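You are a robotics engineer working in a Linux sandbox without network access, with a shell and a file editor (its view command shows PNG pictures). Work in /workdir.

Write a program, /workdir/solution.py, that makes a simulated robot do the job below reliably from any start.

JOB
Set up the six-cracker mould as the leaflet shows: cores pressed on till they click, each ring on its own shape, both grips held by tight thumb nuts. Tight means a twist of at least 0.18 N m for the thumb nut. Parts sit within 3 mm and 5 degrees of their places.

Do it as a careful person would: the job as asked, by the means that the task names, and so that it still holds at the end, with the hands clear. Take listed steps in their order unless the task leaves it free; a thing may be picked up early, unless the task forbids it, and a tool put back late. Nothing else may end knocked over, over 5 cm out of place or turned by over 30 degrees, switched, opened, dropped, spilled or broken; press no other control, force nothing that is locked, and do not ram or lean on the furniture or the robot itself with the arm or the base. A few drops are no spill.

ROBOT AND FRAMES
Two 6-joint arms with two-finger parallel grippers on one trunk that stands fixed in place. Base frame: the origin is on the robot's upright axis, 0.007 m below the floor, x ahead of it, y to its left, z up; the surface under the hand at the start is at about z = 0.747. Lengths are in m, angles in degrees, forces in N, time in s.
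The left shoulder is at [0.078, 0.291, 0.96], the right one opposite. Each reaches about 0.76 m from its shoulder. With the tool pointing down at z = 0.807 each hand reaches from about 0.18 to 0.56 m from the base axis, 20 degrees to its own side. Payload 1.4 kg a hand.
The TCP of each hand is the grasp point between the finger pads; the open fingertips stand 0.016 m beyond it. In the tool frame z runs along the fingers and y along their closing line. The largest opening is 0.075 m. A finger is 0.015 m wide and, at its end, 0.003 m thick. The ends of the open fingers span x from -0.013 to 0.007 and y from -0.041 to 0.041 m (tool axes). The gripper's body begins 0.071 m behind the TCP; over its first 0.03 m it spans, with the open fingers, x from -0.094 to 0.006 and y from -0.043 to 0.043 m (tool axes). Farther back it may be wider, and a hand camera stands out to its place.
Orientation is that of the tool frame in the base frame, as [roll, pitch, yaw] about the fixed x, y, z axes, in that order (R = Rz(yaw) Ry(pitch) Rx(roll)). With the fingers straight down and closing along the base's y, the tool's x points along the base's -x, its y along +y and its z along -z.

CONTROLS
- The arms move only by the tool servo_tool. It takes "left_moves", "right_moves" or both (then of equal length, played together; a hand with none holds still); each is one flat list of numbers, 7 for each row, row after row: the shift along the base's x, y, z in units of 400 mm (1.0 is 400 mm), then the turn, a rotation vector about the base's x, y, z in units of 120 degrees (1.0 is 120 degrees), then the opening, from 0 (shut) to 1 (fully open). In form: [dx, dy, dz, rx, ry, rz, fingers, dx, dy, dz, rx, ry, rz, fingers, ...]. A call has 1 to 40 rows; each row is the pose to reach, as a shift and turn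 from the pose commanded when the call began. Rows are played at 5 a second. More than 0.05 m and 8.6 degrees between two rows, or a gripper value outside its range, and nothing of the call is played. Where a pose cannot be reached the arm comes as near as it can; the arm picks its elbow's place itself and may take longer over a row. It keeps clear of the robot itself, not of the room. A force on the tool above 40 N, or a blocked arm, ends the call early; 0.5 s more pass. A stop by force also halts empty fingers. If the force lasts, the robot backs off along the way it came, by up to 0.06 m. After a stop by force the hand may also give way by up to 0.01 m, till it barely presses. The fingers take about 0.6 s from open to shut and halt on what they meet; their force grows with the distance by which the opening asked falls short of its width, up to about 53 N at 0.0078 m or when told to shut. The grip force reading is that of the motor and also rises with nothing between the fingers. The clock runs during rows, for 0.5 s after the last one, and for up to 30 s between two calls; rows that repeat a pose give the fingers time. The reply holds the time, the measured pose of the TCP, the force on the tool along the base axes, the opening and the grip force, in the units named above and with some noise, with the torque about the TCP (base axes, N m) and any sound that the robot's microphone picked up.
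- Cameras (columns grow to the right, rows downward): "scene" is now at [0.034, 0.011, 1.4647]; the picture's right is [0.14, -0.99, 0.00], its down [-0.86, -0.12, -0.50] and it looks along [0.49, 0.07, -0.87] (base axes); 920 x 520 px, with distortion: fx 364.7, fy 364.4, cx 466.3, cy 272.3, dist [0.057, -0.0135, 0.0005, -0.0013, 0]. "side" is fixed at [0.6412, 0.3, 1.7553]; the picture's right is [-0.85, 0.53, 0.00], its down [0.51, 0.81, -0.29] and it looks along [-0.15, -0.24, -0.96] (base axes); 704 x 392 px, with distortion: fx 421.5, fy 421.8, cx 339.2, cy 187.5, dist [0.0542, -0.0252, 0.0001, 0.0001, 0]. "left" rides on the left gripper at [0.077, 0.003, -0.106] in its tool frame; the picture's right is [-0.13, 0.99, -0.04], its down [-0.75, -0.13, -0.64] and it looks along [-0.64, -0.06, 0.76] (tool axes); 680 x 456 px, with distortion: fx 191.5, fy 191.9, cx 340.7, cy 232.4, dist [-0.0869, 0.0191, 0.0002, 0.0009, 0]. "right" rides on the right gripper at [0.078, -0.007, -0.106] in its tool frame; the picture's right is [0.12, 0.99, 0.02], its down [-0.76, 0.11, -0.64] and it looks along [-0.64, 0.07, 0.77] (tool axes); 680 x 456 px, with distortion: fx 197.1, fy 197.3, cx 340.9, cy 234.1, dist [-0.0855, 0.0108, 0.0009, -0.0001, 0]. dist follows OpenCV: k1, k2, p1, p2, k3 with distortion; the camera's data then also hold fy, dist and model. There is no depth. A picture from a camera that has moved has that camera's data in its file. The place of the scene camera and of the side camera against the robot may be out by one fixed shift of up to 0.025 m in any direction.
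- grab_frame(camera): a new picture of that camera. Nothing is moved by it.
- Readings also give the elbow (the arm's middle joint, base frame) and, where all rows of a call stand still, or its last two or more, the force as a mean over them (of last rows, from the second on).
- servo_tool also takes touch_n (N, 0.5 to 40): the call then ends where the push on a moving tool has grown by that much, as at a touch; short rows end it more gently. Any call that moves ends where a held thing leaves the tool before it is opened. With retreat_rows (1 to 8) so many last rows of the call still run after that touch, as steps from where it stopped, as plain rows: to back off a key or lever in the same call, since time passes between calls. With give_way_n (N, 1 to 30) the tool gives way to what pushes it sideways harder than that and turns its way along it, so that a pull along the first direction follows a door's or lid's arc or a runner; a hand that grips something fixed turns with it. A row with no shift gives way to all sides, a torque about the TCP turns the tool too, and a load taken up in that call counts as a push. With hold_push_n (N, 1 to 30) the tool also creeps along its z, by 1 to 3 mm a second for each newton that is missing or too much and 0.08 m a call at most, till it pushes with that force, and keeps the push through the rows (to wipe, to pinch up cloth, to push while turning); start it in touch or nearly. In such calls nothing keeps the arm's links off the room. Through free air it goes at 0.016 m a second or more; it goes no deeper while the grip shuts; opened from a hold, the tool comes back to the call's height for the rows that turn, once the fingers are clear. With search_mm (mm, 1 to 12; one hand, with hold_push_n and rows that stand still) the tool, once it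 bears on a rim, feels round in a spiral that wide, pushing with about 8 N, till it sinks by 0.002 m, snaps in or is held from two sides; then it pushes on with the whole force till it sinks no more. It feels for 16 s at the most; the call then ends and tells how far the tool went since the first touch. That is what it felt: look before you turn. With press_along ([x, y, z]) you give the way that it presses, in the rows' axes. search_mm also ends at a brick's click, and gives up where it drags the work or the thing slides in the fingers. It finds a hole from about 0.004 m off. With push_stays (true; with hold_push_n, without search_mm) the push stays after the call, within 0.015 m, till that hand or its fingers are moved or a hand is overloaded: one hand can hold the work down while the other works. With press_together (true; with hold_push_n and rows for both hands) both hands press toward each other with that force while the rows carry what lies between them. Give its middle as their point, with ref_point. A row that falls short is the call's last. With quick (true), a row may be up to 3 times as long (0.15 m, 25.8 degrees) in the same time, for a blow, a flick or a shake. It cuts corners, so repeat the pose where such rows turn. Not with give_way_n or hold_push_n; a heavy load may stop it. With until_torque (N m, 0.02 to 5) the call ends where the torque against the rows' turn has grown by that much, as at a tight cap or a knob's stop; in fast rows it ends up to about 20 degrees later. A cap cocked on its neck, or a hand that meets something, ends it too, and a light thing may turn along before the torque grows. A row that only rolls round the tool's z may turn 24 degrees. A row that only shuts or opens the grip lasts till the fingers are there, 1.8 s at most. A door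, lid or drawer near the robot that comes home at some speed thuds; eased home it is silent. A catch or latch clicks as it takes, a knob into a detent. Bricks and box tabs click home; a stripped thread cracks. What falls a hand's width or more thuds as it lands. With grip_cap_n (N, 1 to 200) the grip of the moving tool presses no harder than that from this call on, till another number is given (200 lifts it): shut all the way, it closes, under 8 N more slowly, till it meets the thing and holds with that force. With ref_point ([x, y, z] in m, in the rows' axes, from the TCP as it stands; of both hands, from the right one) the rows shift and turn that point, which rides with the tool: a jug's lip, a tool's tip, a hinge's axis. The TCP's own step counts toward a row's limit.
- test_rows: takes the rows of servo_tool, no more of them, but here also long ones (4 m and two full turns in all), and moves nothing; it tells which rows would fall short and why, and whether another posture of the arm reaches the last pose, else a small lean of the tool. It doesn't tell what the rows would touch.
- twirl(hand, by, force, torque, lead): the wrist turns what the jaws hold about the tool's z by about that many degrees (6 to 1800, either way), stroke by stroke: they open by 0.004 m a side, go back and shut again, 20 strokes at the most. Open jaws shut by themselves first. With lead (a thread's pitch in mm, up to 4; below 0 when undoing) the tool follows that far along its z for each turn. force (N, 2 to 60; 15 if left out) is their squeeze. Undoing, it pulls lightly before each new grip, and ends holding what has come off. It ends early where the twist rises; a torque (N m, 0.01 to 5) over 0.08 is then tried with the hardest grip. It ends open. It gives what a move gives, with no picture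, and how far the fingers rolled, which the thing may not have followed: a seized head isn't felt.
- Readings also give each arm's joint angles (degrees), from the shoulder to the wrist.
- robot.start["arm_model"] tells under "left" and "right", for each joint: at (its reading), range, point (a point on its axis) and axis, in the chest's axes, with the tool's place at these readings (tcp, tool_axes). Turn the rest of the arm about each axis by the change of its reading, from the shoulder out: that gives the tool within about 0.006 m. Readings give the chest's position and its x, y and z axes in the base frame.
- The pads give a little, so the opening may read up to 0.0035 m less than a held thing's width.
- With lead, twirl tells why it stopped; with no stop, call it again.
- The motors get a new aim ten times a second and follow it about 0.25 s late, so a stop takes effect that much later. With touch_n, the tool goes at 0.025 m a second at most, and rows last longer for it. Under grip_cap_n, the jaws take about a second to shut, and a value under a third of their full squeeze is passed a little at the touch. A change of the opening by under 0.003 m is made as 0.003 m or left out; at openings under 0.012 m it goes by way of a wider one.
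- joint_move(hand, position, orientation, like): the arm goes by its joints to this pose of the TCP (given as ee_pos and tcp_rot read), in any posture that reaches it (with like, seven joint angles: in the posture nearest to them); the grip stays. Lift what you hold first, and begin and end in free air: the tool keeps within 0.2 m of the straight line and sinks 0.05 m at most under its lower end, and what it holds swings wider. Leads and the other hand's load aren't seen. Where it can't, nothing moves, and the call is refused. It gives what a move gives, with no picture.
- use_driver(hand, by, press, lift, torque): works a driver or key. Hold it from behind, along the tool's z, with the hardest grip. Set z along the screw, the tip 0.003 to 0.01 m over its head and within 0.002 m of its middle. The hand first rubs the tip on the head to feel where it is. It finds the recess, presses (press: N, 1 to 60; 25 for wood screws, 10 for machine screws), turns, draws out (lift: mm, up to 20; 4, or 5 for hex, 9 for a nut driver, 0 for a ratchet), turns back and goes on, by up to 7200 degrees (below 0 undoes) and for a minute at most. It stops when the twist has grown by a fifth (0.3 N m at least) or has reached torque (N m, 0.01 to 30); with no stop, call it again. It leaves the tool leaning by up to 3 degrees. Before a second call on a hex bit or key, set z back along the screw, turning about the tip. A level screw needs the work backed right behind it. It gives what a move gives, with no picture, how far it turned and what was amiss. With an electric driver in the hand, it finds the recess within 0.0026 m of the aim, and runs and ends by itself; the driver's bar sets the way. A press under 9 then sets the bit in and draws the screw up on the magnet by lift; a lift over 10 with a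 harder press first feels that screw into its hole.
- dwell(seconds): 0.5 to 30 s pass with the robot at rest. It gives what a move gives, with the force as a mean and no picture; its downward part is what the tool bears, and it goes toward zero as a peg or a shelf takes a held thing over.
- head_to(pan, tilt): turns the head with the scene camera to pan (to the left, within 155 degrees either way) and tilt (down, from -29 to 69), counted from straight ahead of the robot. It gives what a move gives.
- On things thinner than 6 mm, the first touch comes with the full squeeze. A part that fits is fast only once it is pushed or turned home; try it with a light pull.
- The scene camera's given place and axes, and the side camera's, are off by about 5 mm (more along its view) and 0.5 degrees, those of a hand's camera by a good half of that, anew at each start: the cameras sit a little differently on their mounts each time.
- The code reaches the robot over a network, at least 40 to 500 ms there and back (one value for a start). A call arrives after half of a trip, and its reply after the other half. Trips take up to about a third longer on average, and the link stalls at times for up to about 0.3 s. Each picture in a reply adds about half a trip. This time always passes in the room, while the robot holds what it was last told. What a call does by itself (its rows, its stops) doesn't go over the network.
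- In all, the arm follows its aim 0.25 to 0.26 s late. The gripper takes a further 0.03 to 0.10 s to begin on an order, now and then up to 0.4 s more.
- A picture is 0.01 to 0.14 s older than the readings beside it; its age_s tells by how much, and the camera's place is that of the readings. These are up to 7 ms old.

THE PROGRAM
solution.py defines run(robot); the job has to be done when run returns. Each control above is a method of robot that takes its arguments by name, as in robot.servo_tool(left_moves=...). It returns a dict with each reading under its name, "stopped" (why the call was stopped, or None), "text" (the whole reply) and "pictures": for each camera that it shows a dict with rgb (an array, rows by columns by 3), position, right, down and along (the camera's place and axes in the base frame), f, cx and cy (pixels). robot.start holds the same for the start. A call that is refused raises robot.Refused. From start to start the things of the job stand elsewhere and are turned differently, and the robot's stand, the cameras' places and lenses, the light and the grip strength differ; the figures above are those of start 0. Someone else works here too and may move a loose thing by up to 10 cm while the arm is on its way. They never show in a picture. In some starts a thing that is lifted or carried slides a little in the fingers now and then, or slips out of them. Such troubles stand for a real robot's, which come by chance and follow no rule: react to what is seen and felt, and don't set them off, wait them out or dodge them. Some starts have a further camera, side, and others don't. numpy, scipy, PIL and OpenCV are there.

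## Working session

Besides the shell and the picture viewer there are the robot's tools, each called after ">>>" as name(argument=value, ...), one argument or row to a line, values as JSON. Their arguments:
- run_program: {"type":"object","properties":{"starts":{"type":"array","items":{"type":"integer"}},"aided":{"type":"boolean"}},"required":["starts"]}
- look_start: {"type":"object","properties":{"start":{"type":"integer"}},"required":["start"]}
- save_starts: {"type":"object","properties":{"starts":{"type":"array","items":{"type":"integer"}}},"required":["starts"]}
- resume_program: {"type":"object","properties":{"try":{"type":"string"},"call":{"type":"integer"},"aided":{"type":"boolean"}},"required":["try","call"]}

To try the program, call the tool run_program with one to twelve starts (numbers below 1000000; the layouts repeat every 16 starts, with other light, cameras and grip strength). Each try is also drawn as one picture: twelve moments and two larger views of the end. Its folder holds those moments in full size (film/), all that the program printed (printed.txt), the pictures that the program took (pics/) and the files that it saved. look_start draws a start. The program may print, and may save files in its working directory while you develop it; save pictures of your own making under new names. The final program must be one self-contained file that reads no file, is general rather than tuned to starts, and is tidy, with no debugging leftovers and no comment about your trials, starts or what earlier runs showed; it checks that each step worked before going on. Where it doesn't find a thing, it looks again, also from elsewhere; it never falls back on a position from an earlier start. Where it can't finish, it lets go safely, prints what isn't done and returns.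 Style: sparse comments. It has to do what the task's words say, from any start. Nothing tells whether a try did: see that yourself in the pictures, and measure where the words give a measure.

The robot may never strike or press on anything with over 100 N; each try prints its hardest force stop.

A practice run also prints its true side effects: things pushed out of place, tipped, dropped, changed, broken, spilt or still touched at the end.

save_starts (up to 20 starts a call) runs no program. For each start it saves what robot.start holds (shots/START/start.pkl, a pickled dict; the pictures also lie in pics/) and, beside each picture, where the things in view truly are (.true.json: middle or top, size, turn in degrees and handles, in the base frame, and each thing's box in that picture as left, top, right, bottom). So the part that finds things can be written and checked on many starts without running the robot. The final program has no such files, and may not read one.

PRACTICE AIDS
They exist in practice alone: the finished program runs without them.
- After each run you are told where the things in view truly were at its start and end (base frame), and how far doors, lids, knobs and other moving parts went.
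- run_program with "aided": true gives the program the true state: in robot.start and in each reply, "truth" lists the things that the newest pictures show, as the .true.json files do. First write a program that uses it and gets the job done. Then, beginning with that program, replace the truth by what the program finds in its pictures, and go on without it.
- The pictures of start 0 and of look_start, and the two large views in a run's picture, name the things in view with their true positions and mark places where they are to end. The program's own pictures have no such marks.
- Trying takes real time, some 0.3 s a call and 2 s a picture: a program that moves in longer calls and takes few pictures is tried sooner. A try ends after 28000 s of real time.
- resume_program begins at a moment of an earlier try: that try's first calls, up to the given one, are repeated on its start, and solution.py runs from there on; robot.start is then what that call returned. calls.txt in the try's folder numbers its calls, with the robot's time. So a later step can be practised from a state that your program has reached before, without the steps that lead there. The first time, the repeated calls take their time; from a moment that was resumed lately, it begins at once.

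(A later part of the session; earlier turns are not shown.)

View /workdir/shots/0/pics/000_scene.png

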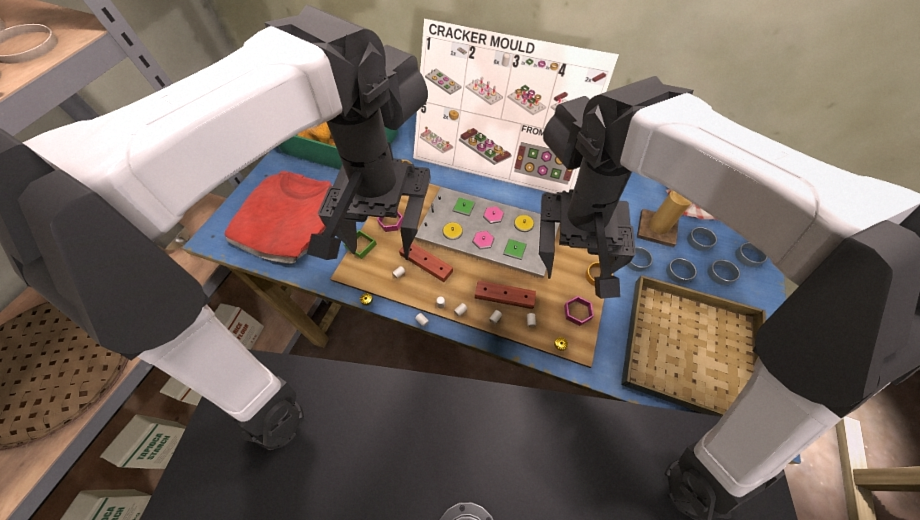

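```bash
cd /workdir; mkdir -p dev; cat > dev/list.py <<'E'
import json,pickle,glob,sys
import numpy as np
for s in range(16):
    th={}
    for f in glob.glob(f'shots/{s}/pics/*.true.json'):
        for t in json.load(open(f))['things']:
            th[(t['name'],tuple(t['centre']))]=t
    d=pickle.load(open(f'shots/{s}/start.pkl','rb'))
    print('---',s,list(d['pictures']),d['left_ee_pos'],d['right_ee_pos'],d['head pan, tilt'])
    for k in sorted(th):
        t=th[k]; print('  ',t['name'],t['centre'],t['size'],t['yaw'],t['tilt'],t['foot_top_z'],{a:b for a,b in t.items() if a not in('name','centre','size','yaw','tilt','foot_top_z','box')} or '')
E
python3 dev/list.py
```

```text
--- 0 ['scene', 'right', 'left', 'side'] [0.287, 0.1699, 1.0276] [0.3121, -0.1144, 0.9774] [7.8, 60.1]
   mould core [0.292, 0.14, 0.755] [0.017, 0.017, 0.025] -129.0 90 [0.747, 0.764] 
   mould core [0.316, -0.01, 0.764] [0.017, 0.017, 0.025] 74.0 90 [0.756, 0.773] 
   mould core [0.319, -0.083, 0.764] [0.017, 0.017, 0.025] -97.0 90 [0.756, 0.773] 
   mould core [0.322, 0.064, 0.764] [0.017, 0.017, 0.025] 60.0 90 [0.756, 0.773] 
   mould core [0.332, 0.107, 0.768] [0.017, 0.017, 0.025] 144.0 0 [0.756, 0.781] 
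   mould core [0.393, 0.211, 0.764] [0.017, 0.017, 0.025] 46.0 90 [0.756, 0.773] 
   round ring [0.447, -0.223, 0.765] [0.054, 0.054, 0.019] -37.0 0 [0.756, 0.775] 
   round ring [0.702, 0.274, 0.761] [0.054, 0.054, 0.019] -53.0 11 [0.744, 0.778] 
   six-sided ring [0.354, -0.178, 0.765] [0.052, 0.06, 0.019] 37.0 0 [0.756, 0.775] 
   six-sided ring [0.529, 0.263, 0.765] [0.052, 0.06, 0.019] -44.0 0 [0.756, 0.775] 
   square ring [0.452, 0.314, 0.765] [0.05, 0.05, 0.019] -28.0 0 [0.756, 0.775] 
   square ring [0.57, -0.22, 0.765] [0.05, 0.05, 0.019] -106.0 0 [0.756, 0.775] 
   thumb nut [0.277, -0.143, 0.763] [0.025, 0.025, 0.014] 152.0 0 [0.756, 0.77] 
   thumb nut [0.322, 0.266, 0.754] [0.025, 0.025, 0.014] -180.0 0 [0.747, 0.761] 
   wooden grip [0.37, -0.025, 0.765] [0.125, 0.035, 0.019] 86.0 0 [0.756, 0.775] 
   wooden grip [0.429, 0.158, 0.765] [0.125, 0.035, 0.019] 63.0 0 [0.756, 0.775] 
--- 1 ['scene', 'right', 'left', 'side'] [0.2983, 0.1504, 0.9908] [0.2656, -0.4596, 0.9897] [25.2, 48.1]
   mould core [0.395, 0.223, 0.752] [0.017, 0.017, 0.025] 2.0 90 [0.743, 0.761] 
   mould core [0.412, 0.114, 0.752] [0.017, 0.017, 0.025] -27.0 90 [0.743, 0.761] 
   mould core [0.433, 0.028, 0.756] [0.017, 0.017, 0.025] -123.0 0 [0.743, 0.768] 
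   mould core [0.436, -0.013, 0.752] [0.017, 0.017, 0.025] 5.0 90 [0.743, 0.761] 
   mould core [0.45, -0.063, 0.752] [0.017, 0.017, 0.025] 12.0 90 [0.743, 0.761] 
   mould core [0.478, -0.143, 0.752] [0.017, 0.017, 0.025] -82.0 90 [0.743, 0.761] 
   round ring [0.526, 0.242, 0.753] [0.055, 0.055, 0.019] 144.0 0 [0.743, 0.762] 
   round ring [0.638, -0.179, 0.753] [0.055, 0.055, 0.019] 85.0 0 [0.743, 0.762] 
   six-sided ring [0.547, -0.166, 0.753] [0.052, 0.06, 0.019] 167.0 0 [0.743, 0.762] 
   six-sided ring [0.602, 0.247, 0.753] [0.052, 0.06, 0.019] 103.0 0 [0.743, 0.762] 
   square ring [0.727, 0.33, 0.753] [0.05, 0.05, 0.019] -179.0 0 [0.743, 0.762] 
   square ring [0.754, -0.163, 0.753] [0.05, 0.05, 0.019] -113.0 0 [0.743, 0.762] 
   thumb nut [0.427, 0.263, 0.75] [0.025, 0.025, 0.015] -147.0 0 [0.743, 0.758] 
   thumb nut [0.519, -0.226, 0.75] [0.025, 0.025, 0.015] -138.0 0 [0.743, 0.758] 
   wooden grip [0.513, -0.037, 0.753] [0.126, 0.035, 0.019] -83.0 0 [0.743, 0.762] 
   wooden grip [0.519, 0.128, 0.753] [0.126, 0.035, 0.019] 96.0 0 [0.743, 0.762] 
--- 2 ['scene', 'right', 'left', 'side'] [0.2897, 0.4486, 0.9665] [0.2672, 0.0529, 0.9673] [35.1, 61.6]
   mould core [0.204, 0.385, 0.755] [0.019, 0.019, 0.027] -61.0 90 [0.745, 0.764] 
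   mould core [0.247, 0.347, 0.755] [0.019, 0.019, 0.027] 6.0 90 [0.745, 0.764] 
   mould core [0.306, 0.316, 0.755] [0.019, 0.019, 0.027] 67.0 90 [0.745, 0.764] 
   mould core [0.312, 0.291, 0.759] [0.019, 0.019, 0.027] -175.0 0 [0.745, 0.773] 
   mould core [0.338, 0.25, 0.755] [0.019, 0.019, 0.027] 17.0 90 [0.745, 0.764] 
   mould core [0.369, 0.208, 0.755] [0.019, 0.019, 0.027] 121.0 90 [0.745, 0.764] 
   round ring [0.391, 0.653, 0.756] [0.06, 0.06, 0.021] 146.0 0 [0.745, 0.766] 
   round ring [0.611, 0.198, 0.756] [0.06, 0.06, 0.021] -159.0 0 [0.745, 0.766] 
   six-sided ring [0.308, 0.602, 0.756] [0.057, 0.066, 0.021] 85.0 0 [0.745, 0.766] 
   six-sided ring [0.503, 0.168, 0.756] [0.057, 0.066, 0.021] -169.0 0 [0.745, 0.766] 
   square ring [0.206, 0.571, 0.756] [0.055, 0.055, 0.021] 160.0 0 [0.745, 0.766] 
   square ring [0.69, 0.289, 0.756] [0.055, 0.055, 0.021] -59.0 0 [0.745, 0.766] 
   thumb nut [0.167, 0.471, 0.753] [0.027, 0.027, 0.016] 28.0 0 [0.745, 0.761] 
   thumb nut [0.463, 0.092, 0.753] [0.027, 0.027, 0.016] -82.0 0 [0.745, 0.761] 
   wooden grip [0.324, 0.396, 0.756] [0.137, 0.038, 0.021] 127.0 0 [0.745, 0.766] 
   wooden grip [0.412, 0.259, 0.756] [0.137, 0.038, 0.021] 133.0 0 [0.745, 0.766] 
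--- 3 ['scene', 'right', 'left', 'side'] [0.2862, 0.1733, 1.0014] [0.3125, -0.1164, 0.973] [-1.8, 58.4]
   mould core [0.318, 0.152, 0.751] [0.017, 0.017, 0.024] 113.0 90 [0.742, 0.759] 
   mould core [0.365, 0.048, 0.764] [0.017, 0.017, 0.024] -99.0 0 [0.752, 0.776] 
   mould core [0.367, 0.211, 0.76] [0.017, 0.017, 0.024] -32.0 90 [0.752, 0.768] 
   mould core [0.378, 0.014, 0.764] [0.017, 0.017, 0.024] -105.0 0 [0.752, 0.776] 
   mould core [0.383, -0.1, 0.76] [0.017, 0.017, 0.024] -16.0 90 [0.752, 0.768] 
   mould core [0.407, -0.144, 0.76] [0.017, 0.017, 0.024] 12.0 90 [0.752, 0.768] 
   round ring [0.451, 0.261, 0.761] [0.052, 0.052, 0.018] 2.0 0 [0.752, 0.77] 
   round ring [0.686, -0.18, 0.761] [0.052, 0.052, 0.018] -130.0 0 [0.752, 0.77] 
   six-sided ring [0.504, -0.207, 0.761] [0.05, 0.058, 0.018] 128.0 0 [0.752, 0.77] 
   six-sided ring [0.602, 0.283, 0.761] [0.05, 0.058, 0.018] -54.0 0 [0.752, 0.77] 
   square ring [0.511, 0.299, 0.761] [0.048, 0.048, 0.018] 112.0 0 [0.752, 0.77] 
   square ring [0.574, -0.175, 0.761] [0.048, 0.048, 0.018] -71.0 0 [0.752, 0.77] 
   thumb nut [0.389, 0.255, 0.759] [0.024, 0.024, 0.014] 93.0 0 [0.752, 0.766] 
   thumb nut [0.43, -0.159, 0.759] [0.024, 0.024, 0.014] -57.0 0 [0.752, 0.766] 
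   wooden grip [0.434, 0.117, 0.761] [0.12, 0.033, 0.018] 76.0 0 [0.752, 0.77] 
   wooden grip [0.469, -0.027, 0.761] [0.12, 0.033, 0.018] 94.0 0 [0.752, 0.77] 
--- 4 ['scene', 'right', 'left', 'side'] [0.2959, 0.1512, 0.9779] [0.2655, -0.0675, 1.0175] [-1.9, 60.8]
   mould core [0.291, 0.192, 0.756] [0.018, 0.018, 0.026] 122.0 90 [0.747, 0.765] 
   mould core [0.323, -0.055, 0.765] [0.018, 0.018, 0.026] 61.0 90 [0.754, 0.776] 
   mould core [0.331, 0.036, 0.77] [0.018, 0.018, 0.026] -178.0 0 [0.757, 0.782] 
   mould core [0.341, 0.06, 0.765] [0.018, 0.018, 0.026] 150.0 90 [0.754, 0.776] 
   mould core [0.347, 0.109, 0.765] [0.018, 0.018, 0.026] 48.0 90 [0.754, 0.776] 
   mould core [0.347, 0.277, 0.765] [0.018, 0.018, 0.026] -12.0 90 [0.754, 0.776] 
   round ring [0.439, -0.221, 0.764] [0.056, 0.056, 0.02] -111.0 16 [0.746, 0.782] 
   round ring [0.467, 0.299, 0.767] [0.056, 0.056, 0.02] -84.0 0 [0.757, 0.776] 
   six-sided ring [0.381, -0.139, 0.767] [0.053, 0.062, 0.02] -138.0 0 [0.757, 0.776] 
   six-sided ring [0.548, 0.28, 0.767] [0.053, 0.062, 0.02] -96.0 0 [0.757, 0.776] 
   square ring [0.589, -0.201, 0.765] [0.051, 0.051, 0.02] -151.0 14 [0.747, 0.783] 
   square ring [0.615, 0.246, 0.767] [0.051, 0.051, 0.02] 77.0 0 [0.757, 0.776] 
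   thumb nut [0.283, -0.089, 0.764] [0.026, 0.026, 0.015] -142.0 0 [0.757, 0.772] 
   thumb nut [0.39, 0.327, 0.764] [0.026, 0.026, 0.015] -62.0 0 [0.757, 0.772] 
   wooden grip [0.387, -0.026, 0.767] [0.128, 0.036, 0.02] -105.0 0 [0.757, 0.776] 
   wooden grip [0.405, 0.166, 0.767] [0.128, 0.036, 0.02] 43.0 0 [0.757, 0.776] 
--- 5 ['scene', 'right', 'left', 'side'] [0.3315, 0.2124, 0.9729] [0.3108, -0.1124, 0.9726] [10.4, 52.5]
   mould core [0.447, 0.033, 0.764] [0.018, 0.018, 0.026] -163.0 0 [0.751, 0.778] 
   mould core [0.447, 0.185, 0.76] [0.018, 0.018, 0.026] -25.0 90 [0.751, 0.77] 
   mould core [0.452, 0.1, 0.764] [0.018, 0.018, 0.026] 116.0 0 [0.751, 0.778] 
   mould core [0.458, -0.01, 0.76] [0.018, 0.018, 0.026] -20.0 90 [0.751, 0.77] 
   mould core [0.461, 0.25, 0.76] [0.018, 0.018, 0.026] 13.0 90 [0.751, 0.77] 
   mould core [0.478, -0.064, 0.76] [0.018, 0.018, 0.026] -78.0 90 [0.751, 0.77] 
   round ring [0.654, -0.209, 0.761] [0.057, 0.057, 0.02] 178.0 0 [0.751, 0.772] 
   round ring [0.749, 0.284, 0.761] [0.057, 0.057, 0.02] 88.0 0 [0.751, 0.772] 
   six-sided ring [0.559, -0.214, 0.761] [0.054, 0.063, 0.02] 175.0 0 [0.751, 0.772] 
   six-sided ring [0.627, 0.28, 0.761] [0.054, 0.063, 0.02] 144.0 0 [0.751, 0.772] 
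   square ring [0.534, 0.273, 0.761] [0.052, 0.052, 0.02] 117.0 0 [0.751, 0.772] 
   square ring [0.758, -0.208, 0.761] [0.052, 0.052, 0.02] 137.0 0 [0.751, 0.772] 
   thumb nut [0.435, 0.29, 0.759] [0.026, 0.026, 0.015] 170.0 0 [0.751, 0.766] 
   thumb nut [0.493, -0.108, 0.759] [0.026, 0.026, 0.015] -33.0 0 [0.751, 0.766] 
   wooden grip [0.537, -0.034, 0.761] [0.131, 0.036, 0.02] 89.0 0 [0.751, 0.772] 
   wooden grip [0.537, 0.156, 0.761] [0.131, 0.036, 0.02] -121.0 0 [0.751, 0.772] 
--- 6 ['scene', 'right', 'left', 'side'] [0.3409, 0.2006, 0.9714] [0.2878, -0.4258, 0.9689] [-0.8, 48.0]
   mould core [0.381, 0.198, 0.759] [0.017, 0.017, 0.025] 108.0 90 [0.75, 0.768] 
   mould core [0.385, 0.132, 0.759] [0.017, 0.017, 0.025] 9.0 90 [0.75, 0.768] 
   mould core [0.413, 0.08, 0.763] [0.017, 0.017, 0.025] -142.0 0 [0.75, 0.776] 
   mould core [0.428, -0.01, 0.763] [0.017, 0.017, 0.025] 91.0 0 [0.75, 0.776] 
   mould core [0.446, -0.114, 0.763] [0.017, 0.017, 0.025] 116.0 0 [0.75, 0.776] 
   mould core [0.447, -0.06, 0.763] [0.017, 0.017, 0.025] -136.0 0 [0.75, 0.776] 
   round ring [0.583, 0.294, 0.76] [0.055, 0.055, 0.019] -171.0 0 [0.75, 0.77] 
   round ring [0.696, 0.31, 0.76] [0.055, 0.055, 0.019] -23.0 0 [0.75, 0.77] 
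   six-sided ring [0.513, -0.242, 0.76] [0.052, 0.06, 0.019] -154.0 0 [0.75, 0.77] 
   six-sided ring [0.636, -0.218, 0.76] [0.052, 0.06, 0.019] -76.0 0 [0.75, 0.77] 
   square ring [0.463, 0.271, 0.76] [0.05, 0.05, 0.019] -60.0 0 [0.75, 0.77] 
   square ring [0.721, -0.154, 0.76] [0.05, 0.05, 0.019] -98.0 0 [0.75, 0.77] 
   thumb nut [0.378, 0.283, 0.758] [0.025, 0.025, 0.014] 103.0 0 [0.75, 0.765] 
   thumb nut [0.442, -0.204, 0.758] [0.025, 0.025, 0.014] 163.0 0 [0.75, 0.765] 
   wooden grip [0.488, 0.125, 0.76] [0.126, 0.035, 0.019] -113.0 0 [0.75, 0.77] 
   wooden grip [0.502, -0.054, 0.76] [0.126, 0.035, 0.019] 114.0 0 [0.75, 0.77] 
--- 7 ['scene', 'right', 'left', 'side'] [0.3482, 0.1844, 0.9661] [0.3213, -0.088, 0.9665] [11.0, 50.3]
   mould core [0.366, 0.205, 0.754] [0.018, 0.018, 0.026] -39.0 90 [0.744, 0.763] 
   mould core [0.404, 0.038, 0.758] [0.018, 0.018, 0.026] -7.0 0 [0.744, 0.771] 
   mould core [0.421, -0.11, 0.758] [0.018, 0.018, 0.026] -89.0 0 [0.744, 0.771] 
   mould core [0.421, -0.077, 0.758] [0.018, 0.018, 0.026] -166.0 0 [0.744, 0.771] 
   mould core [0.424, -0.02, 0.758] [0.018, 0.018, 0.026] 28.0 0 [0.744, 0.771] 
   mould core [0.425, 0.112, 0.754] [0.018, 0.018, 0.026] 34.0 90 [0.744, 0.763] 
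   round ring [0.451, 0.269, 0.755] [0.057, 0.057, 0.02] -106.0 0 [0.744, 0.765] 
   round ring [0.685, 0.312, 0.755] [0.057, 0.057, 0.02] -25.0 0 [0.744, 0.765] 
   six-sided ring [0.492, -0.261, 0.755] [0.055, 0.063, 0.02] -145.0 0 [0.744, 0.765] 
   six-sided ring [0.583, 0.301, 0.755] [0.055, 0.063, 0.02] 72.0 0 [0.744, 0.765] 
   square ring [0.588, -0.198, 0.755] [0.053, 0.053, 0.02] -132.0 0 [0.744, 0.765] 
   square ring [0.746, -0.21, 0.755] [0.053, 0.053, 0.02] 14.0 0 [0.744, 0.765] 
   thumb nut [0.37, 0.286, 0.752] [0.026, 0.026, 0.015] 60.0 0 [0.744, 0.76] 
   thumb nut [0.436, -0.198, 0.752] [0.026, 0.026, 0.015] 114.0 0 [0.744, 0.76] 
   wooden grip [0.459, 0.099, 0.755] [0.132, 0.036, 0.02] 102.0 0 [0.744, 0.765] 
   wooden grip [0.489, -0.046, 0.755] [0.132, 0.036, 0.02] 79.0 0 [0.744, 0.765] 
--- 8 ['scene', 'right', 'left', 'side'] [0.3013, 0.3915, 0.9723] [0.2836, -0.2727, 0.9736] [-15.4, 47.7]
   mould core [0.405, -0.082, 0.753] [0.017, 0.017, 0.025] 113.0 90 [0.744, 0.762] 
   mould core [0.421, -0.003, 0.753] [0.017, 0.017, 0.025] -99.0 90 [0.744, 0.762] 
   mould core [0.435, -0.131, 0.762] [0.017, 0.017, 0.025] 28.0 90 [0.753, 0.771] 
   mould core [0.45, -0.307, 0.762] [0.017, 0.017, 0.025] 28.0 90 [0.753, 0.771] 
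   mould core [0.478, -0.139, 0.766] [0.017, 0.017, 0.025] 131.0 0 [0.753, 0.779] 
   mould core [0.481, -0.26, 0.762] [0.017, 0.017, 0.025] 22.0 90 [0.753, 0.771] 
   round ring [0.508, -0.363, 0.763] [0.055, 0.055, 0.019] 65.0 0 [0.753, 0.773] 
   round ring [0.728, 0.065, 0.763] [0.055, 0.055, 0.019] -46.0 0 [0.753, 0.773] 
   six-sided ring [0.63, -0.36, 0.763] [0.052, 0.06, 0.019] -85.0 0 [0.753, 0.773] 
   six-sided ring [0.653, 0.072, 0.763] [0.052, 0.06, 0.019] 95.0 0 [0.753, 0.773] 
   square ring [0.581, 0.121, 0.763] [0.05, 0.05, 0.019] 152.0 0 [0.753, 0.773] 
   square ring [0.694, -0.394, 0.763] [0.05, 0.05, 0.019] 58.0 0 [0.753, 0.773] 
   thumb nut [0.427, 0.056, 0.754] [0.025, 0.025, 0.015] -147.0 42 [0.738, 0.771] 
   thumb nut [0.44, -0.378, 0.761] [0.025, 0.025, 0.015] -8.0 0 [0.753, 0.768] 
   wooden grip [0.514, -0.244, 0.763] [0.126, 0.035, 0.019] 91.0 0 [0.753, 0.773] 
   wooden grip [0.515, -0.062, 0.763] [0.126, 0.035, 0.019] 98.0 0 [0.753, 0.773] 
--- 9 ['scene', 'right', 'left', 'side'] [0.3002, 0.1475, 0.963] [0.3509, -0.1798, 0.9629] [-2.0, 57.0]
   mould core [0.369, 0.125, 0.751] [0.019, 0.019, 0.028] 96.0 90 [0.741, 0.76] 
   mould core [0.385, -0.093, 0.755] [0.019, 0.019, 0.028] 63.0 0 [0.741, 0.769] 
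   mould core [0.387, 0.025, 0.751] [0.019, 0.019, 0.028] -17.0 90 [0.741, 0.76] 
   mould core [0.389, -0.017, 0.755] [0.019, 0.019, 0.028] 151.0 0 [0.741, 0.769] 
   mould core [0.391, -0.135, 0.751] [0.019, 0.019, 0.028] -53.0 90 [0.741, 0.76] 
   mould core [0.416, 0.155, 0.751] [0.019, 0.019, 0.028] -12.0 90 [0.741, 0.76] 
   round ring [0.557, -0.271, 0.752] [0.06, 0.06, 0.021] 48.0 0 [0.741, 0.762] 
   round ring [0.679, 0.222, 0.752] [0.06, 0.06, 0.021] -143.0 0 [0.741, 0.762] 
   six-sided ring [0.483, -0.234, 0.752] [0.057, 0.066, 0.021] -98.0 0 [0.741, 0.762] 
   six-sided ring [0.606, 0.209, 0.752] [0.057, 0.066, 0.021] -127.0 0 [0.741, 0.762] 
   square ring [0.487, 0.237, 0.752] [0.055, 0.055, 0.021] 57.0 0 [0.741, 0.762] 
   square ring [0.677, -0.283, 0.752] [0.055, 0.055, 0.021] 77.0 0 [0.741, 0.762] 
   thumb nut [0.397, -0.178, 0.749] [0.028, 0.028, 0.016] -105.0 0 [0.741, 0.757] 
   thumb nut [0.432, 0.254, 0.749] [0.028, 0.028, 0.016] -15.0 0 [0.741, 0.757] 
   wooden grip [0.465, -0.09, 0.752] [0.138, 0.038, 0.021] 72.0 0 [0.741, 0.762] 
   wooden grip [0.466, 0.083, 0.752] [0.138, 0.038, 0.021] 97.0 0 [0.741, 0.762] 
--- 10 ['scene', 'right', 'left', 'side'] [0.321, 0.0957, 0.9739] [0.2971, -0.1517, 0.974] [-9.1, 57.7]
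   mould core [0.433, -0.182, 0.761] [0.017, 0.017, 0.025] 26.0 90 [0.753, 0.77] 
   mould core [0.435, -0.054, 0.761] [0.017, 0.017, 0.025] -40.0 90 [0.753, 0.77] 
   mould core [0.437, 0.067, 0.761] [0.017, 0.017, 0.025] 62.0 90 [0.753, 0.77] 
   mould core [0.449, -0.097, 0.765] [0.017, 0.017, 0.025] 160.0 0 [0.753, 0.778] 
   mould core [0.455, -0.003, 0.761] [0.017, 0.017, 0.025] -17.0 90 [0.753, 0.77] 
   mould core [0.458, -0.123, 0.761] [0.017, 0.017, 0.025] -14.0 90 [0.753, 0.77] 
   round ring [0.601, -0.365, 0.762] [0.055, 0.055, 0.019] -42.0 0 [0.753, 0.772] 
   round ring [0.771, 0.159, 0.762] [0.055, 0.055, 0.019] -91.0 0 [0.753, 0.772] 
   six-sided ring [0.48, -0.336, 0.762] [0.052, 0.06, 0.019] 117.0 0 [0.753, 0.772] 
   six-sided ring [0.624, 0.132, 0.762] [0.052, 0.06, 0.019] 30.0 0 [0.753, 0.772] 
   square ring [0.555, 0.154, 0.762] [0.05, 0.05, 0.019] -88.0 0 [0.753, 0.772] 
   square ring [0.708, -0.341, 0.762] [0.05, 0.05, 0.019] 100.0 0 [0.753, 0.772] 
   thumb nut [0.413, -0.242, 0.76] [0.025, 0.025, 0.014] -17.0 0 [0.753, 0.767] 
   thumb nut [0.435, 0.22, 0.76] [0.025, 0.025, 0.014] 18.0 0 [0.753, 0.767] 
   wooden grip [0.502, -0.17, 0.762] [0.125, 0.035, 0.019] -129.0 0 [0.753, 0.772] 
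   wooden grip [0.51, 0.021, 0.762] [0.125, 0.035, 0.019] -124.0 0 [0.753, 0.772] 
--- 11 ['scene', 'right', 'left', 'side'] [0.3037, 0.2507, 1.033] [0.3061, -0.3886, 0.9701] [9.2, 55.2]
   mould core [0.401, 0.176, 0.764] [0.017, 0.017, 0.025] 92.0 0 [0.752, 0.777] 
   mould core [0.412, 0.297, 0.76] [0.017, 0.017, 0.025] -37.0 90 [0.75, 0.771] 
   mould core [0.42, 0.139, 0.764] [0.017, 0.017, 0.025] -136.0 0 [0.752, 0.777] 
   mould core [0.44, 0.082, 0.764] [0.017, 0.017, 0.025] -105.0 0 [0.752, 0.777] 
   mould core [0.447, -0.014, 0.764] [0.017, 0.017, 0.025] 179.0 0 [0.752, 0.777] 
   mould core [0.459, 0.043, 0.76] [0.017, 0.017, 0.025] -57.0 90 [0.75, 0.771] 
   round ring [0.462, 0.37, 0.761] [0.054, 0.054, 0.019] 54.0 0 [0.752, 0.771] 
   round ring [0.67, 0.436, 0.758] [0.054, 0.054, 0.019] 39.0 12 [0.742, 0.775] 
   six-sided ring [0.553, 0.4, 0.761] [0.052, 0.06, 0.019] 18.0 0 [0.752, 0.771] 
   six-sided ring [0.656, -0.127, 0.761] [0.052, 0.06, 0.019] 76.0 0 [0.752, 0.771] 
   square ring [0.56, -0.07, 0.761] [0.05, 0.05, 0.019] -64.0 0 [0.752, 0.771] 
   square ring [0.713, -0.043, 0.761] [0.05, 0.05, 0.019] -109.0 0 [0.752, 0.771] 
   thumb nut [0.375, 0.332, 0.759] [0.025, 0.025, 0.014] 171.0 0 [0.752, 0.766] 
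   thumb nut [0.476, -0.131, 0.759] [0.025, 0.025, 0.014] -161.0 0 [0.752, 0.766] 
   wooden grip [0.485, 0.209, 0.761] [0.124, 0.034, 0.019] 114.0 0 [0.752, 0.771] 
   wooden grip [0.501, 0.045, 0.761] [0.124, 0.034, 0.019] 107.0 0 [0.752, 0.771] 
--- 12 ['scene', 'right', 'left', 'side'] [0.2973, 0.4079, 0.9888] [0.3183, -0.2288, 1.0036] [-7.4, 55.9]
   mould core [0.377, 0.045, 0.746] [0.017, 0.017, 0.025] 152.0 90 [0.735, 0.756] 
   mould core [0.379, -0.014, 0.746] [0.017, 0.017, 0.025] 3.0 90 [0.737, 0.754] 
   mould core [0.396, -0.221, 0.755] [0.017, 0.017, 0.025] 52.0 90 [0.746, 0.763] 
   mould core [0.402, -0.166, 0.759] [0.017, 0.017, 0.025] -141.0 0 [0.746, 0.771] 
   mould core [0.417, -0.138, 0.759] [0.017, 0.017, 0.025] -104.0 0 [0.746, 0.771] 
   mould core [0.424, -0.066, 0.759] [0.017, 0.017, 0.025] -28.0 0 [0.746, 0.771] 
   round ring [0.675, -0.392, 0.756] [0.054, 0.054, 0.019] 128.0 0 [0.746, 0.765] 
   round ring [0.708, 0.083, 0.756] [0.054, 0.054, 0.019] -98.0 0 [0.746, 0.765] 
   six-sided ring [0.43, -0.356, 0.756] [0.051, 0.059, 0.019] 10.0 0 [0.746, 0.765] 
   six-sided ring [0.572, -0.369, 0.756] [0.051, 0.059, 0.019] -144.0 0 [0.746, 0.765] 
   square ring [0.569, 0.152, 0.756] [0.049, 0.049, 0.019] 148.0 0 [0.746, 0.765] 
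   square ring [0.614, 0.12, 0.756] [0.049, 0.049, 0.019] -31.0 0 [0.746, 0.765] 
   thumb nut [0.39, -0.321, 0.753] [0.025, 0.025, 0.014] 75.0 0 [0.746, 0.761] 
   thumb nut [0.431, 0.139, 0.753] [0.025, 0.025, 0.014] -105.0 0 [0.746, 0.761] 
   wooden grip [0.469, -0.183, 0.756] [0.123, 0.034, 0.019] 67.0 0 [0.746, 0.765] 
   wooden grip [0.519, -0.021, 0.756] [0.123, 0.034, 0.019] -83.0 0 [0.746, 0.765] 
--- 13 ['scene', 'right', 'left', 'side'] [0.2709, -0.0268, 0.979] [0.308, -0.3974, 0.977] [-15.9, 57.4]
   mould core [0.3, -0.17, 0.755] [0.019, 0.019, 0.027] 177.0 90 [0.744, 0.766] 
   mould core [0.325, -0.427, 0.764] [0.019, 0.019, 0.027] -46.0 90 [0.753, 0.776] 
   mould core [0.328, -0.315, 0.769] [0.019, 0.019, 0.027] -10.0 0 [0.755, 0.782] 
   mould core [0.352, -0.249, 0.769] [0.019, 0.019, 0.027] -17.0 0 [0.755, 0.782] 
   mould core [0.36, -0.292, 0.764] [0.019, 0.019, 0.027] -12.0 90 [0.753, 0.776] 
   mould core [0.372, -0.127, 0.764] [0.019, 0.019, 0.027] -30.0 90 [0.752, 0.777] 
   round ring [0.45, -0.021, 0.765] [0.059, 0.059, 0.021] 164.0 0 [0.755, 0.776] 
   round ring [0.697, -0.03, 0.762] [0.059, 0.059, 0.021] -116.0 11 [0.744, 0.779] 
   six-sided ring [0.407, -0.451, 0.765] [0.056, 0.065, 0.021] 161.0 0 [0.755, 0.776] 
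   six-sided ring [0.565, -0.003, 0.765] [0.056, 0.065, 0.021] -139.0 0 [0.755, 0.776] 
   square ring [0.509, -0.493, 0.765] [0.054, 0.054, 0.021] 164.0 0 [0.755, 0.776] 
   square ring [0.613, -0.535, 0.765] [0.054, 0.054, 0.021] -32.0 0 [0.755, 0.776] 
   thumb nut [0.34, -0.454, 0.763] [0.027, 0.027, 0.016] -7.0 0 [0.755, 0.771] 
   thumb nut [0.374, -0.044, 0.763] [0.027, 0.027, 0.016] 67.0 0 [0.755, 0.771] 
   wooden grip [0.415, -0.333, 0.765] [0.135, 0.037, 0.021] 86.0 0 [0.755, 0.776] 
   wooden grip [0.438, -0.173, 0.765] [0.135, 0.037, 0.021] -88.0 0 [0.755, 0.776] 
--- 14 ['scene', 'right', 'left', 'side'] [0.3517, 0.2324, 0.9603] [0.2779, -0.4402, 0.9572] [0.4, 56.5]
   mould core [0.382, 0.163, 0.741] [0.018, 0.018, 0.026] -117.0 90 [0.732, 0.75] 
   mould core [0.429, 0.096, 0.753] [0.018, 0.018, 0.026] 24.0 0 [0.74, 0.767] 
   mould core [0.437, 0.026, 0.753] [0.018, 0.018, 0.026] 149.0 0 [0.74, 0.767] 
   mould core [0.438, 0.188, 0.749] [0.018, 0.018, 0.026] 38.0 90 [0.738, 0.76] 
   mould core [0.468, -0.087, 0.753] [0.018, 0.018, 0.026] 35.0 0 [0.74, 0.767] 
   mould core [0.472, -0.031, 0.749] [0.018, 0.018, 0.026] -18.0 90 [0.738, 0.76] 
   round ring [0.692, -0.183, 0.75] [0.058, 0.058, 0.02] -96.0 0 [0.74, 0.76] 
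   round ring [0.748, 0.341, 0.747] [0.058, 0.058, 0.02] 97.0 11 [0.732, 0.763] 
   six-sided ring [0.577, -0.132, 0.75] [0.055, 0.063, 0.02] 57.0 0 [0.74, 0.76] 
   six-sided ring [0.592, 0.312, 0.75] [0.055, 0.063, 0.02] 22.0 0 [0.74, 0.76] 
   square ring [0.506, 0.322, 0.75] [0.053, 0.053, 0.02] 57.0 0 [0.74, 0.76] 
   square ring [0.789, -0.125, 0.75] [0.053, 0.053, 0.02] -34.0 13 [0.732, 0.768] 
   thumb nut [0.419, 0.363, 0.748] [0.026, 0.026, 0.015] 128.0 0 [0.74, 0.755] 
   thumb nut [0.497, -0.162, 0.748] [0.026, 0.026, 0.015] -35.0 0 [0.74, 0.755] 
   wooden grip [0.506, 0.184, 0.75] [0.132, 0.037, 0.02] -86.0 0 [0.74, 0.76] 
   wooden grip [0.539, -0.024, 0.75] [0.132, 0.037, 0.02] 89.0 0 [0.74, 0.76] 
--- 15 ['scene', 'right', 'left', 'side'] [0.2686, 0.4564, 0.9772] [0.301, -0.1431, 0.9784] [6.2, 55.0]
   mould core [0.425, 0.169, 0.766] [0.018, 0.018, 0.026] -15.0 90 [0.757, 0.775] 
   mould core [0.431, 0.122, 0.766] [0.018, 0.018, 0.026] -177.0 90 [0.757, 0.775] 
   mould core [0.455, -0.076, 0.766] [0.018, 0.018, 0.026] -162.0 90 [0.757, 0.775] 
   mould core [0.461, 0.061, 0.766] [0.018, 0.018, 0.026] 12.0 90 [0.757, 0.775] 
   mould core [0.467, -0.023, 0.766] [0.018, 0.018, 0.026] 52.0 90 [0.757, 0.775] 
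   mould core [0.47, -0.115, 0.766] [0.018, 0.018, 0.026] -97.0 90 [0.757, 0.775] 
   round ring [0.635, 0.226, 0.767] [0.057, 0.057, 0.02] -86.0 0 [0.757, 0.777] 
   round ring [0.664, -0.234, 0.767] [0.057, 0.057, 0.02] 177.0 0 [0.757, 0.777] 
   six-sided ring [0.562, -0.26, 0.767] [0.054, 0.063, 0.02] 77.0 0 [0.757, 0.777] 
   six-sided ring [0.768, 0.289, 0.767] [0.054, 0.063, 0.02] 142.0 0 [0.757, 0.777] 
   square ring [0.522, 0.235, 0.767] [0.052, 0.052, 0.02] 96.0 0 [0.757, 0.777] 
   square ring [0.762, -0.219, 0.767] [0.052, 0.052, 0.02] -95.0 0 [0.757, 0.777] 
   thumb nut [0.442, 0.251, 0.764] [0.026, 0.026, 0.015] 112.0 0 [0.757, 0.772] 
   thumb nut [0.451, -0.251, 0.764] [0.026, 0.026, 0.015] -161.0 0 [0.757, 0.772] 
   wooden grip [0.534, -0.113, 0.767] [0.131, 0.036, 0.02] 129.0 0 [0.757, 0.777] 
   wooden grip [0.55, 0.08, 0.767] [0.131, 0.036, 0.02] -71.0 0 [0.757, 0.777] 
```

```bash
cd /workdir; cat > dev/mont.py <<'E'
import cv2,numpy as np
for k in range(2):
    ims=[]
    for s in range(8*k,8*k+8):
        im=cv2.imread(f'shots/{s}/pics/000_scene.png')
        im=im[:420,140:820].copy()
        cv2.putText(im,str(s),(5,30),0,1,(0,255,0),2)
        ims.append(im)
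    cv2.imwrite(f'dev/m{k}.png',np.vstack([np.hstack(ims[i:i+2]) for i in range(0,8,2)]))
E
python3 dev/mont.py
```

```text
(no output)
```

View /workdir/dev/m0.png

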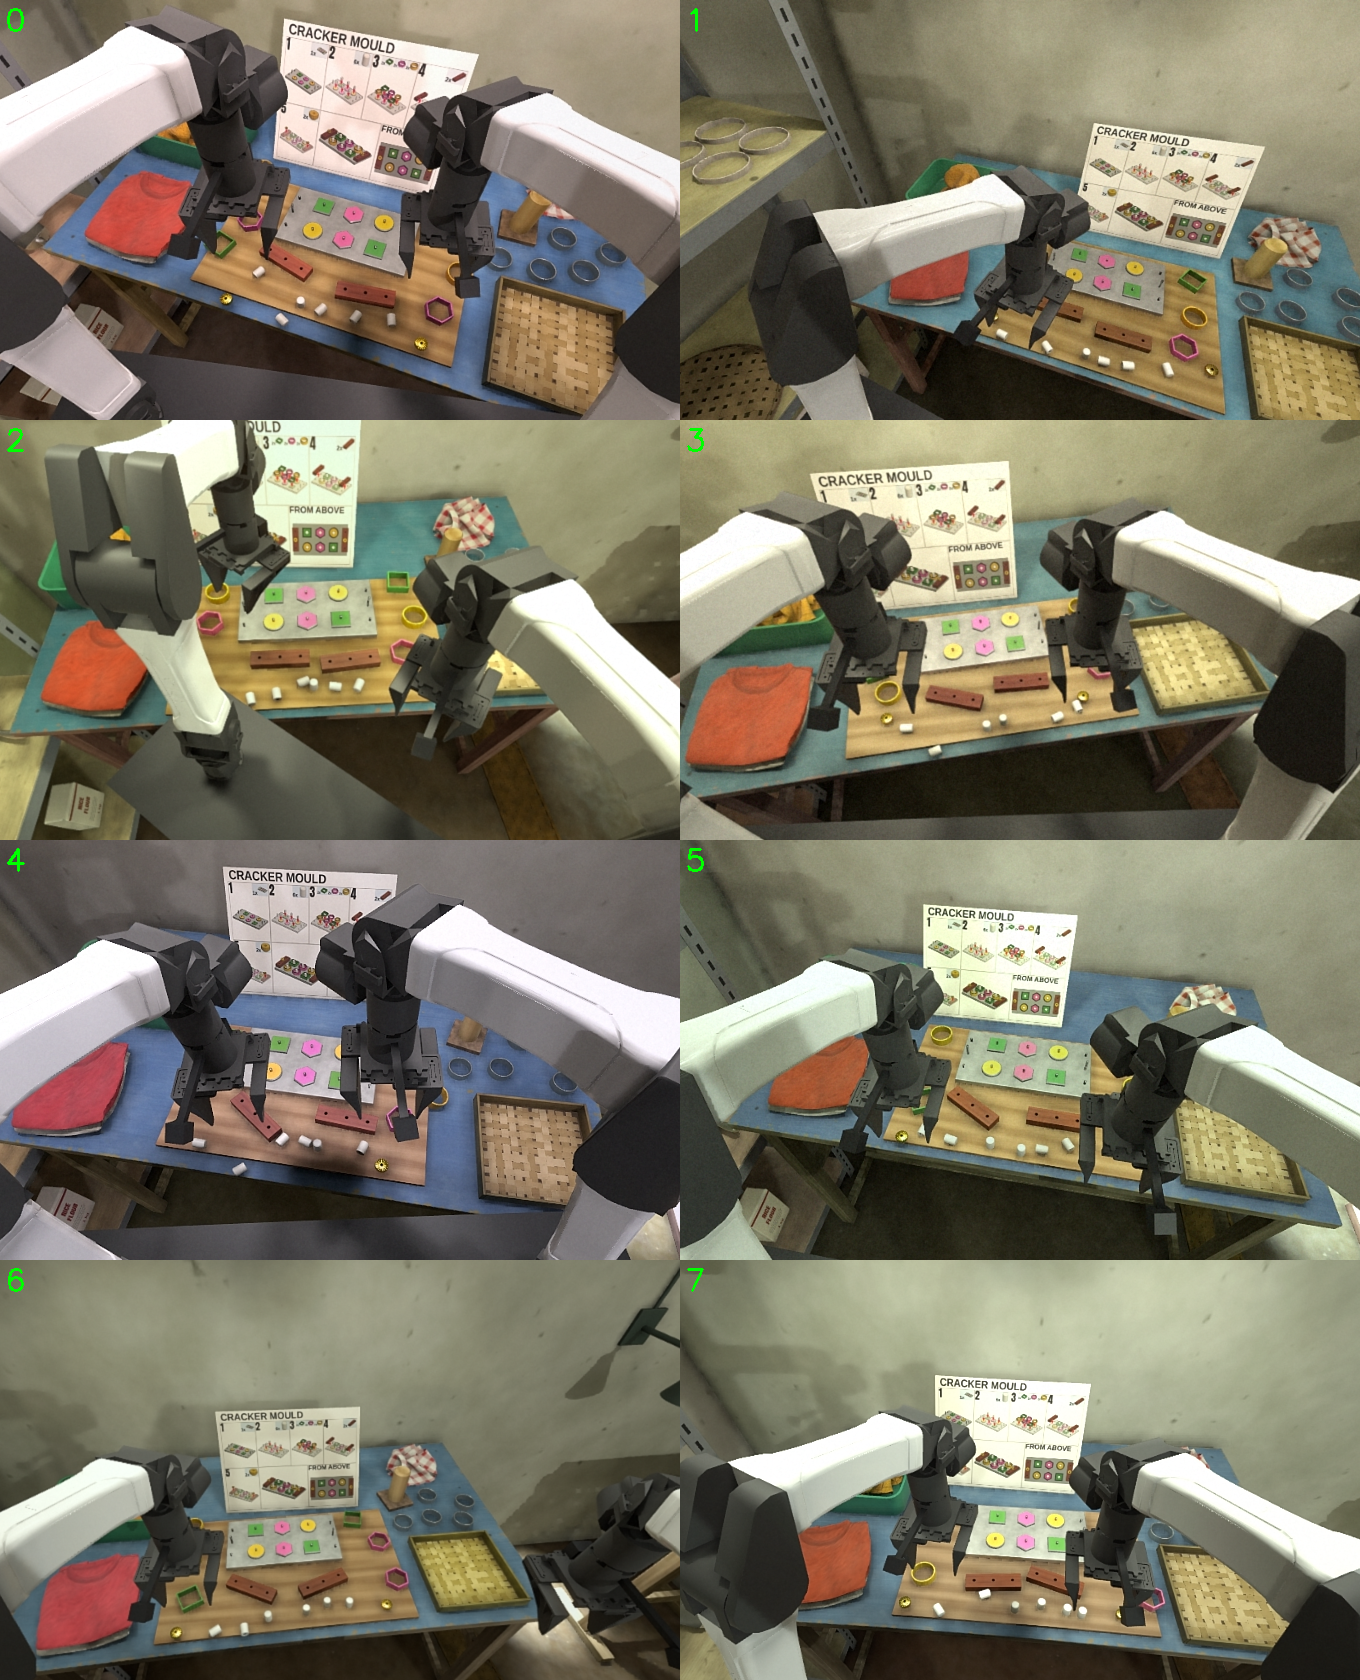

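View /workdir/dev/m1.png

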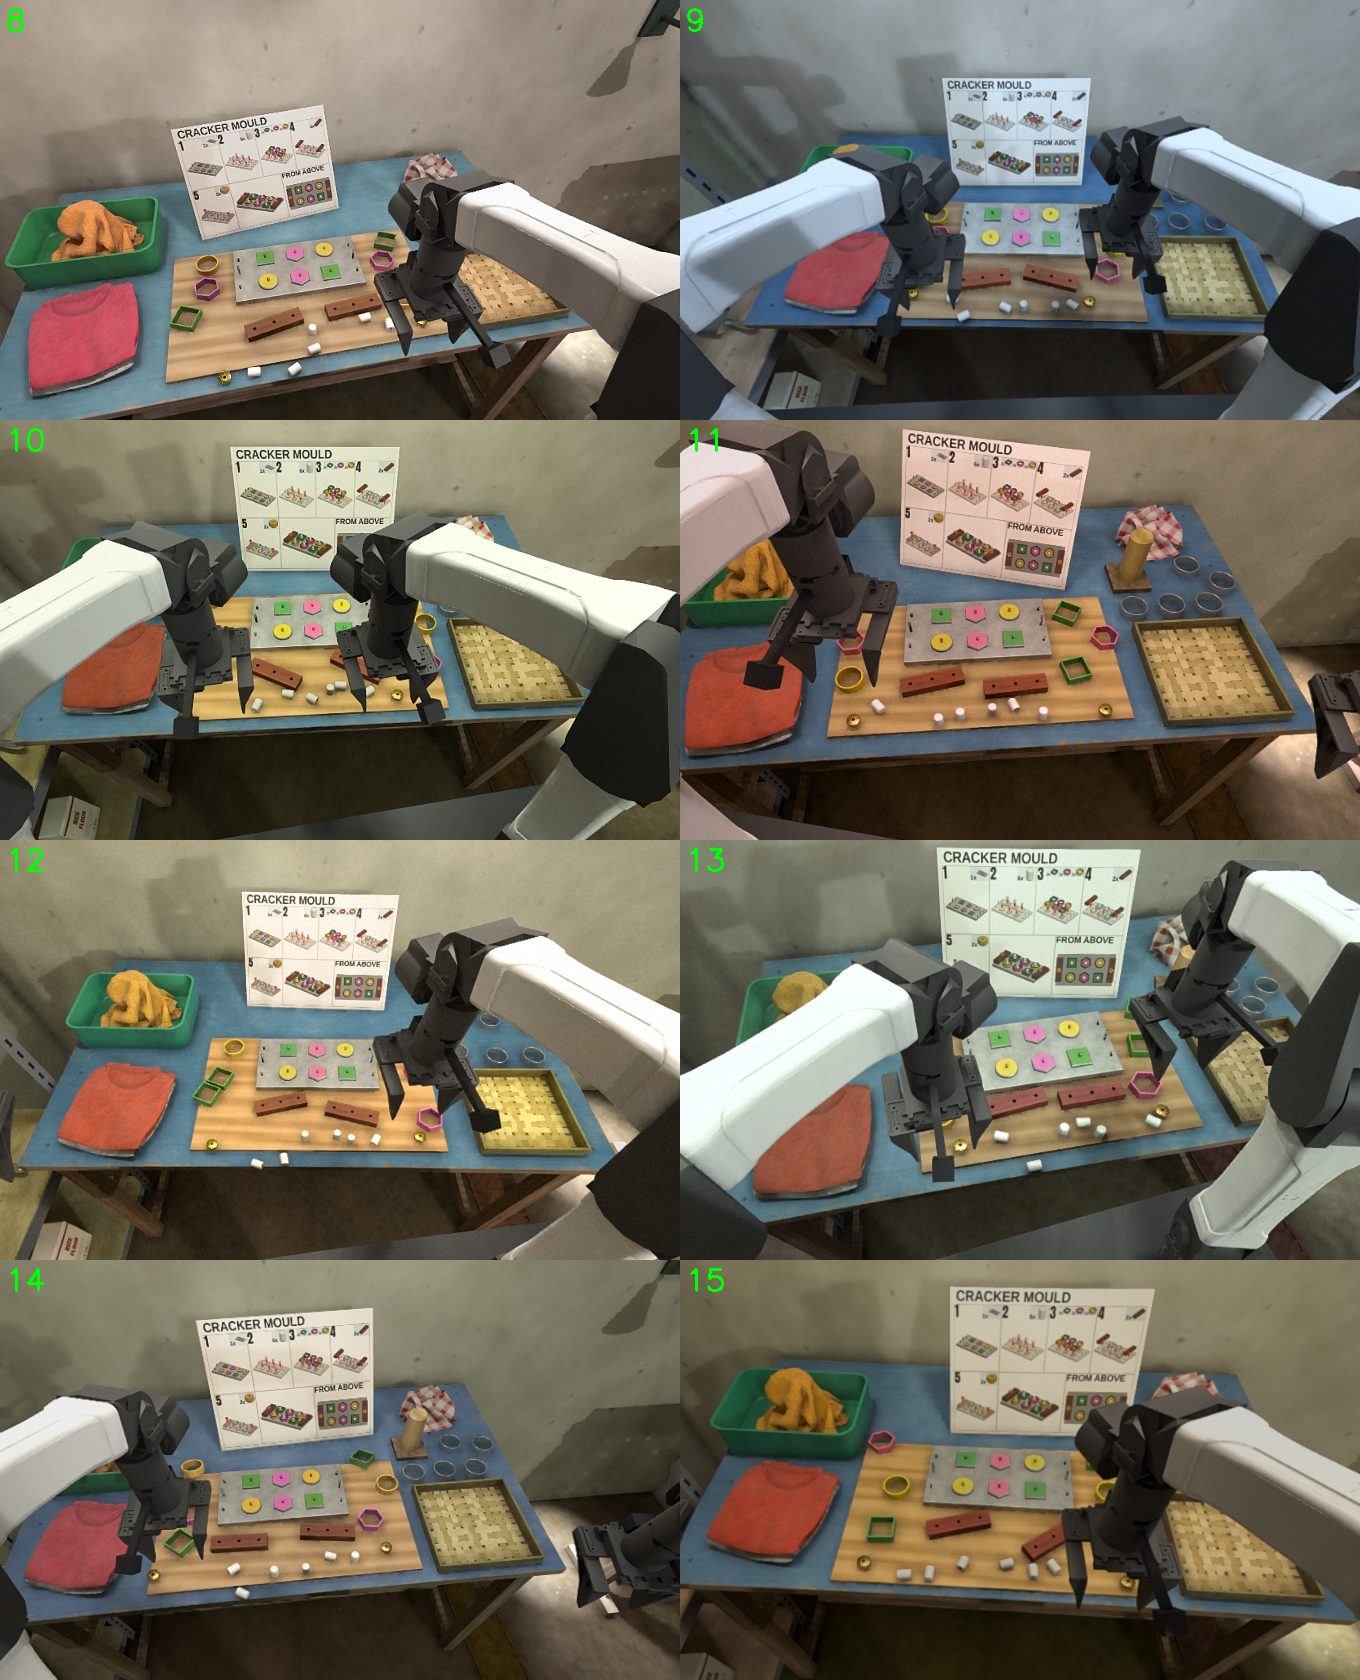

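```bash
cd /workdir; cat > dev/crop.py <<'E'
import cv2,sys
f,x0,y0,x1,y1,k=sys.argv[1],*map(int,sys.argv[2:7])
out=sys.argv[7] if len(sys.argv)>7 else 'dev/c.png'
im=cv2.imread(f)[y0:y1,x0:x1]
cv2.imwrite(out,cv2.resize(im,None,fx=k,fy=k,interpolation=cv2.INTER_CUBIC))
E
python3 dev/crop.py shots/11/pics/000_scene.png 350 0 560 180 6 dev/c1.png; python3 dev/crop.py shots/11/pics/000_scene.png 280 160 610 330 4 dev/c2.png;  python3 dev/crop.py shots/13/pics/000_scene.png 390 0 610 170 6 dev/c3.png
```

```text
(no output)
```

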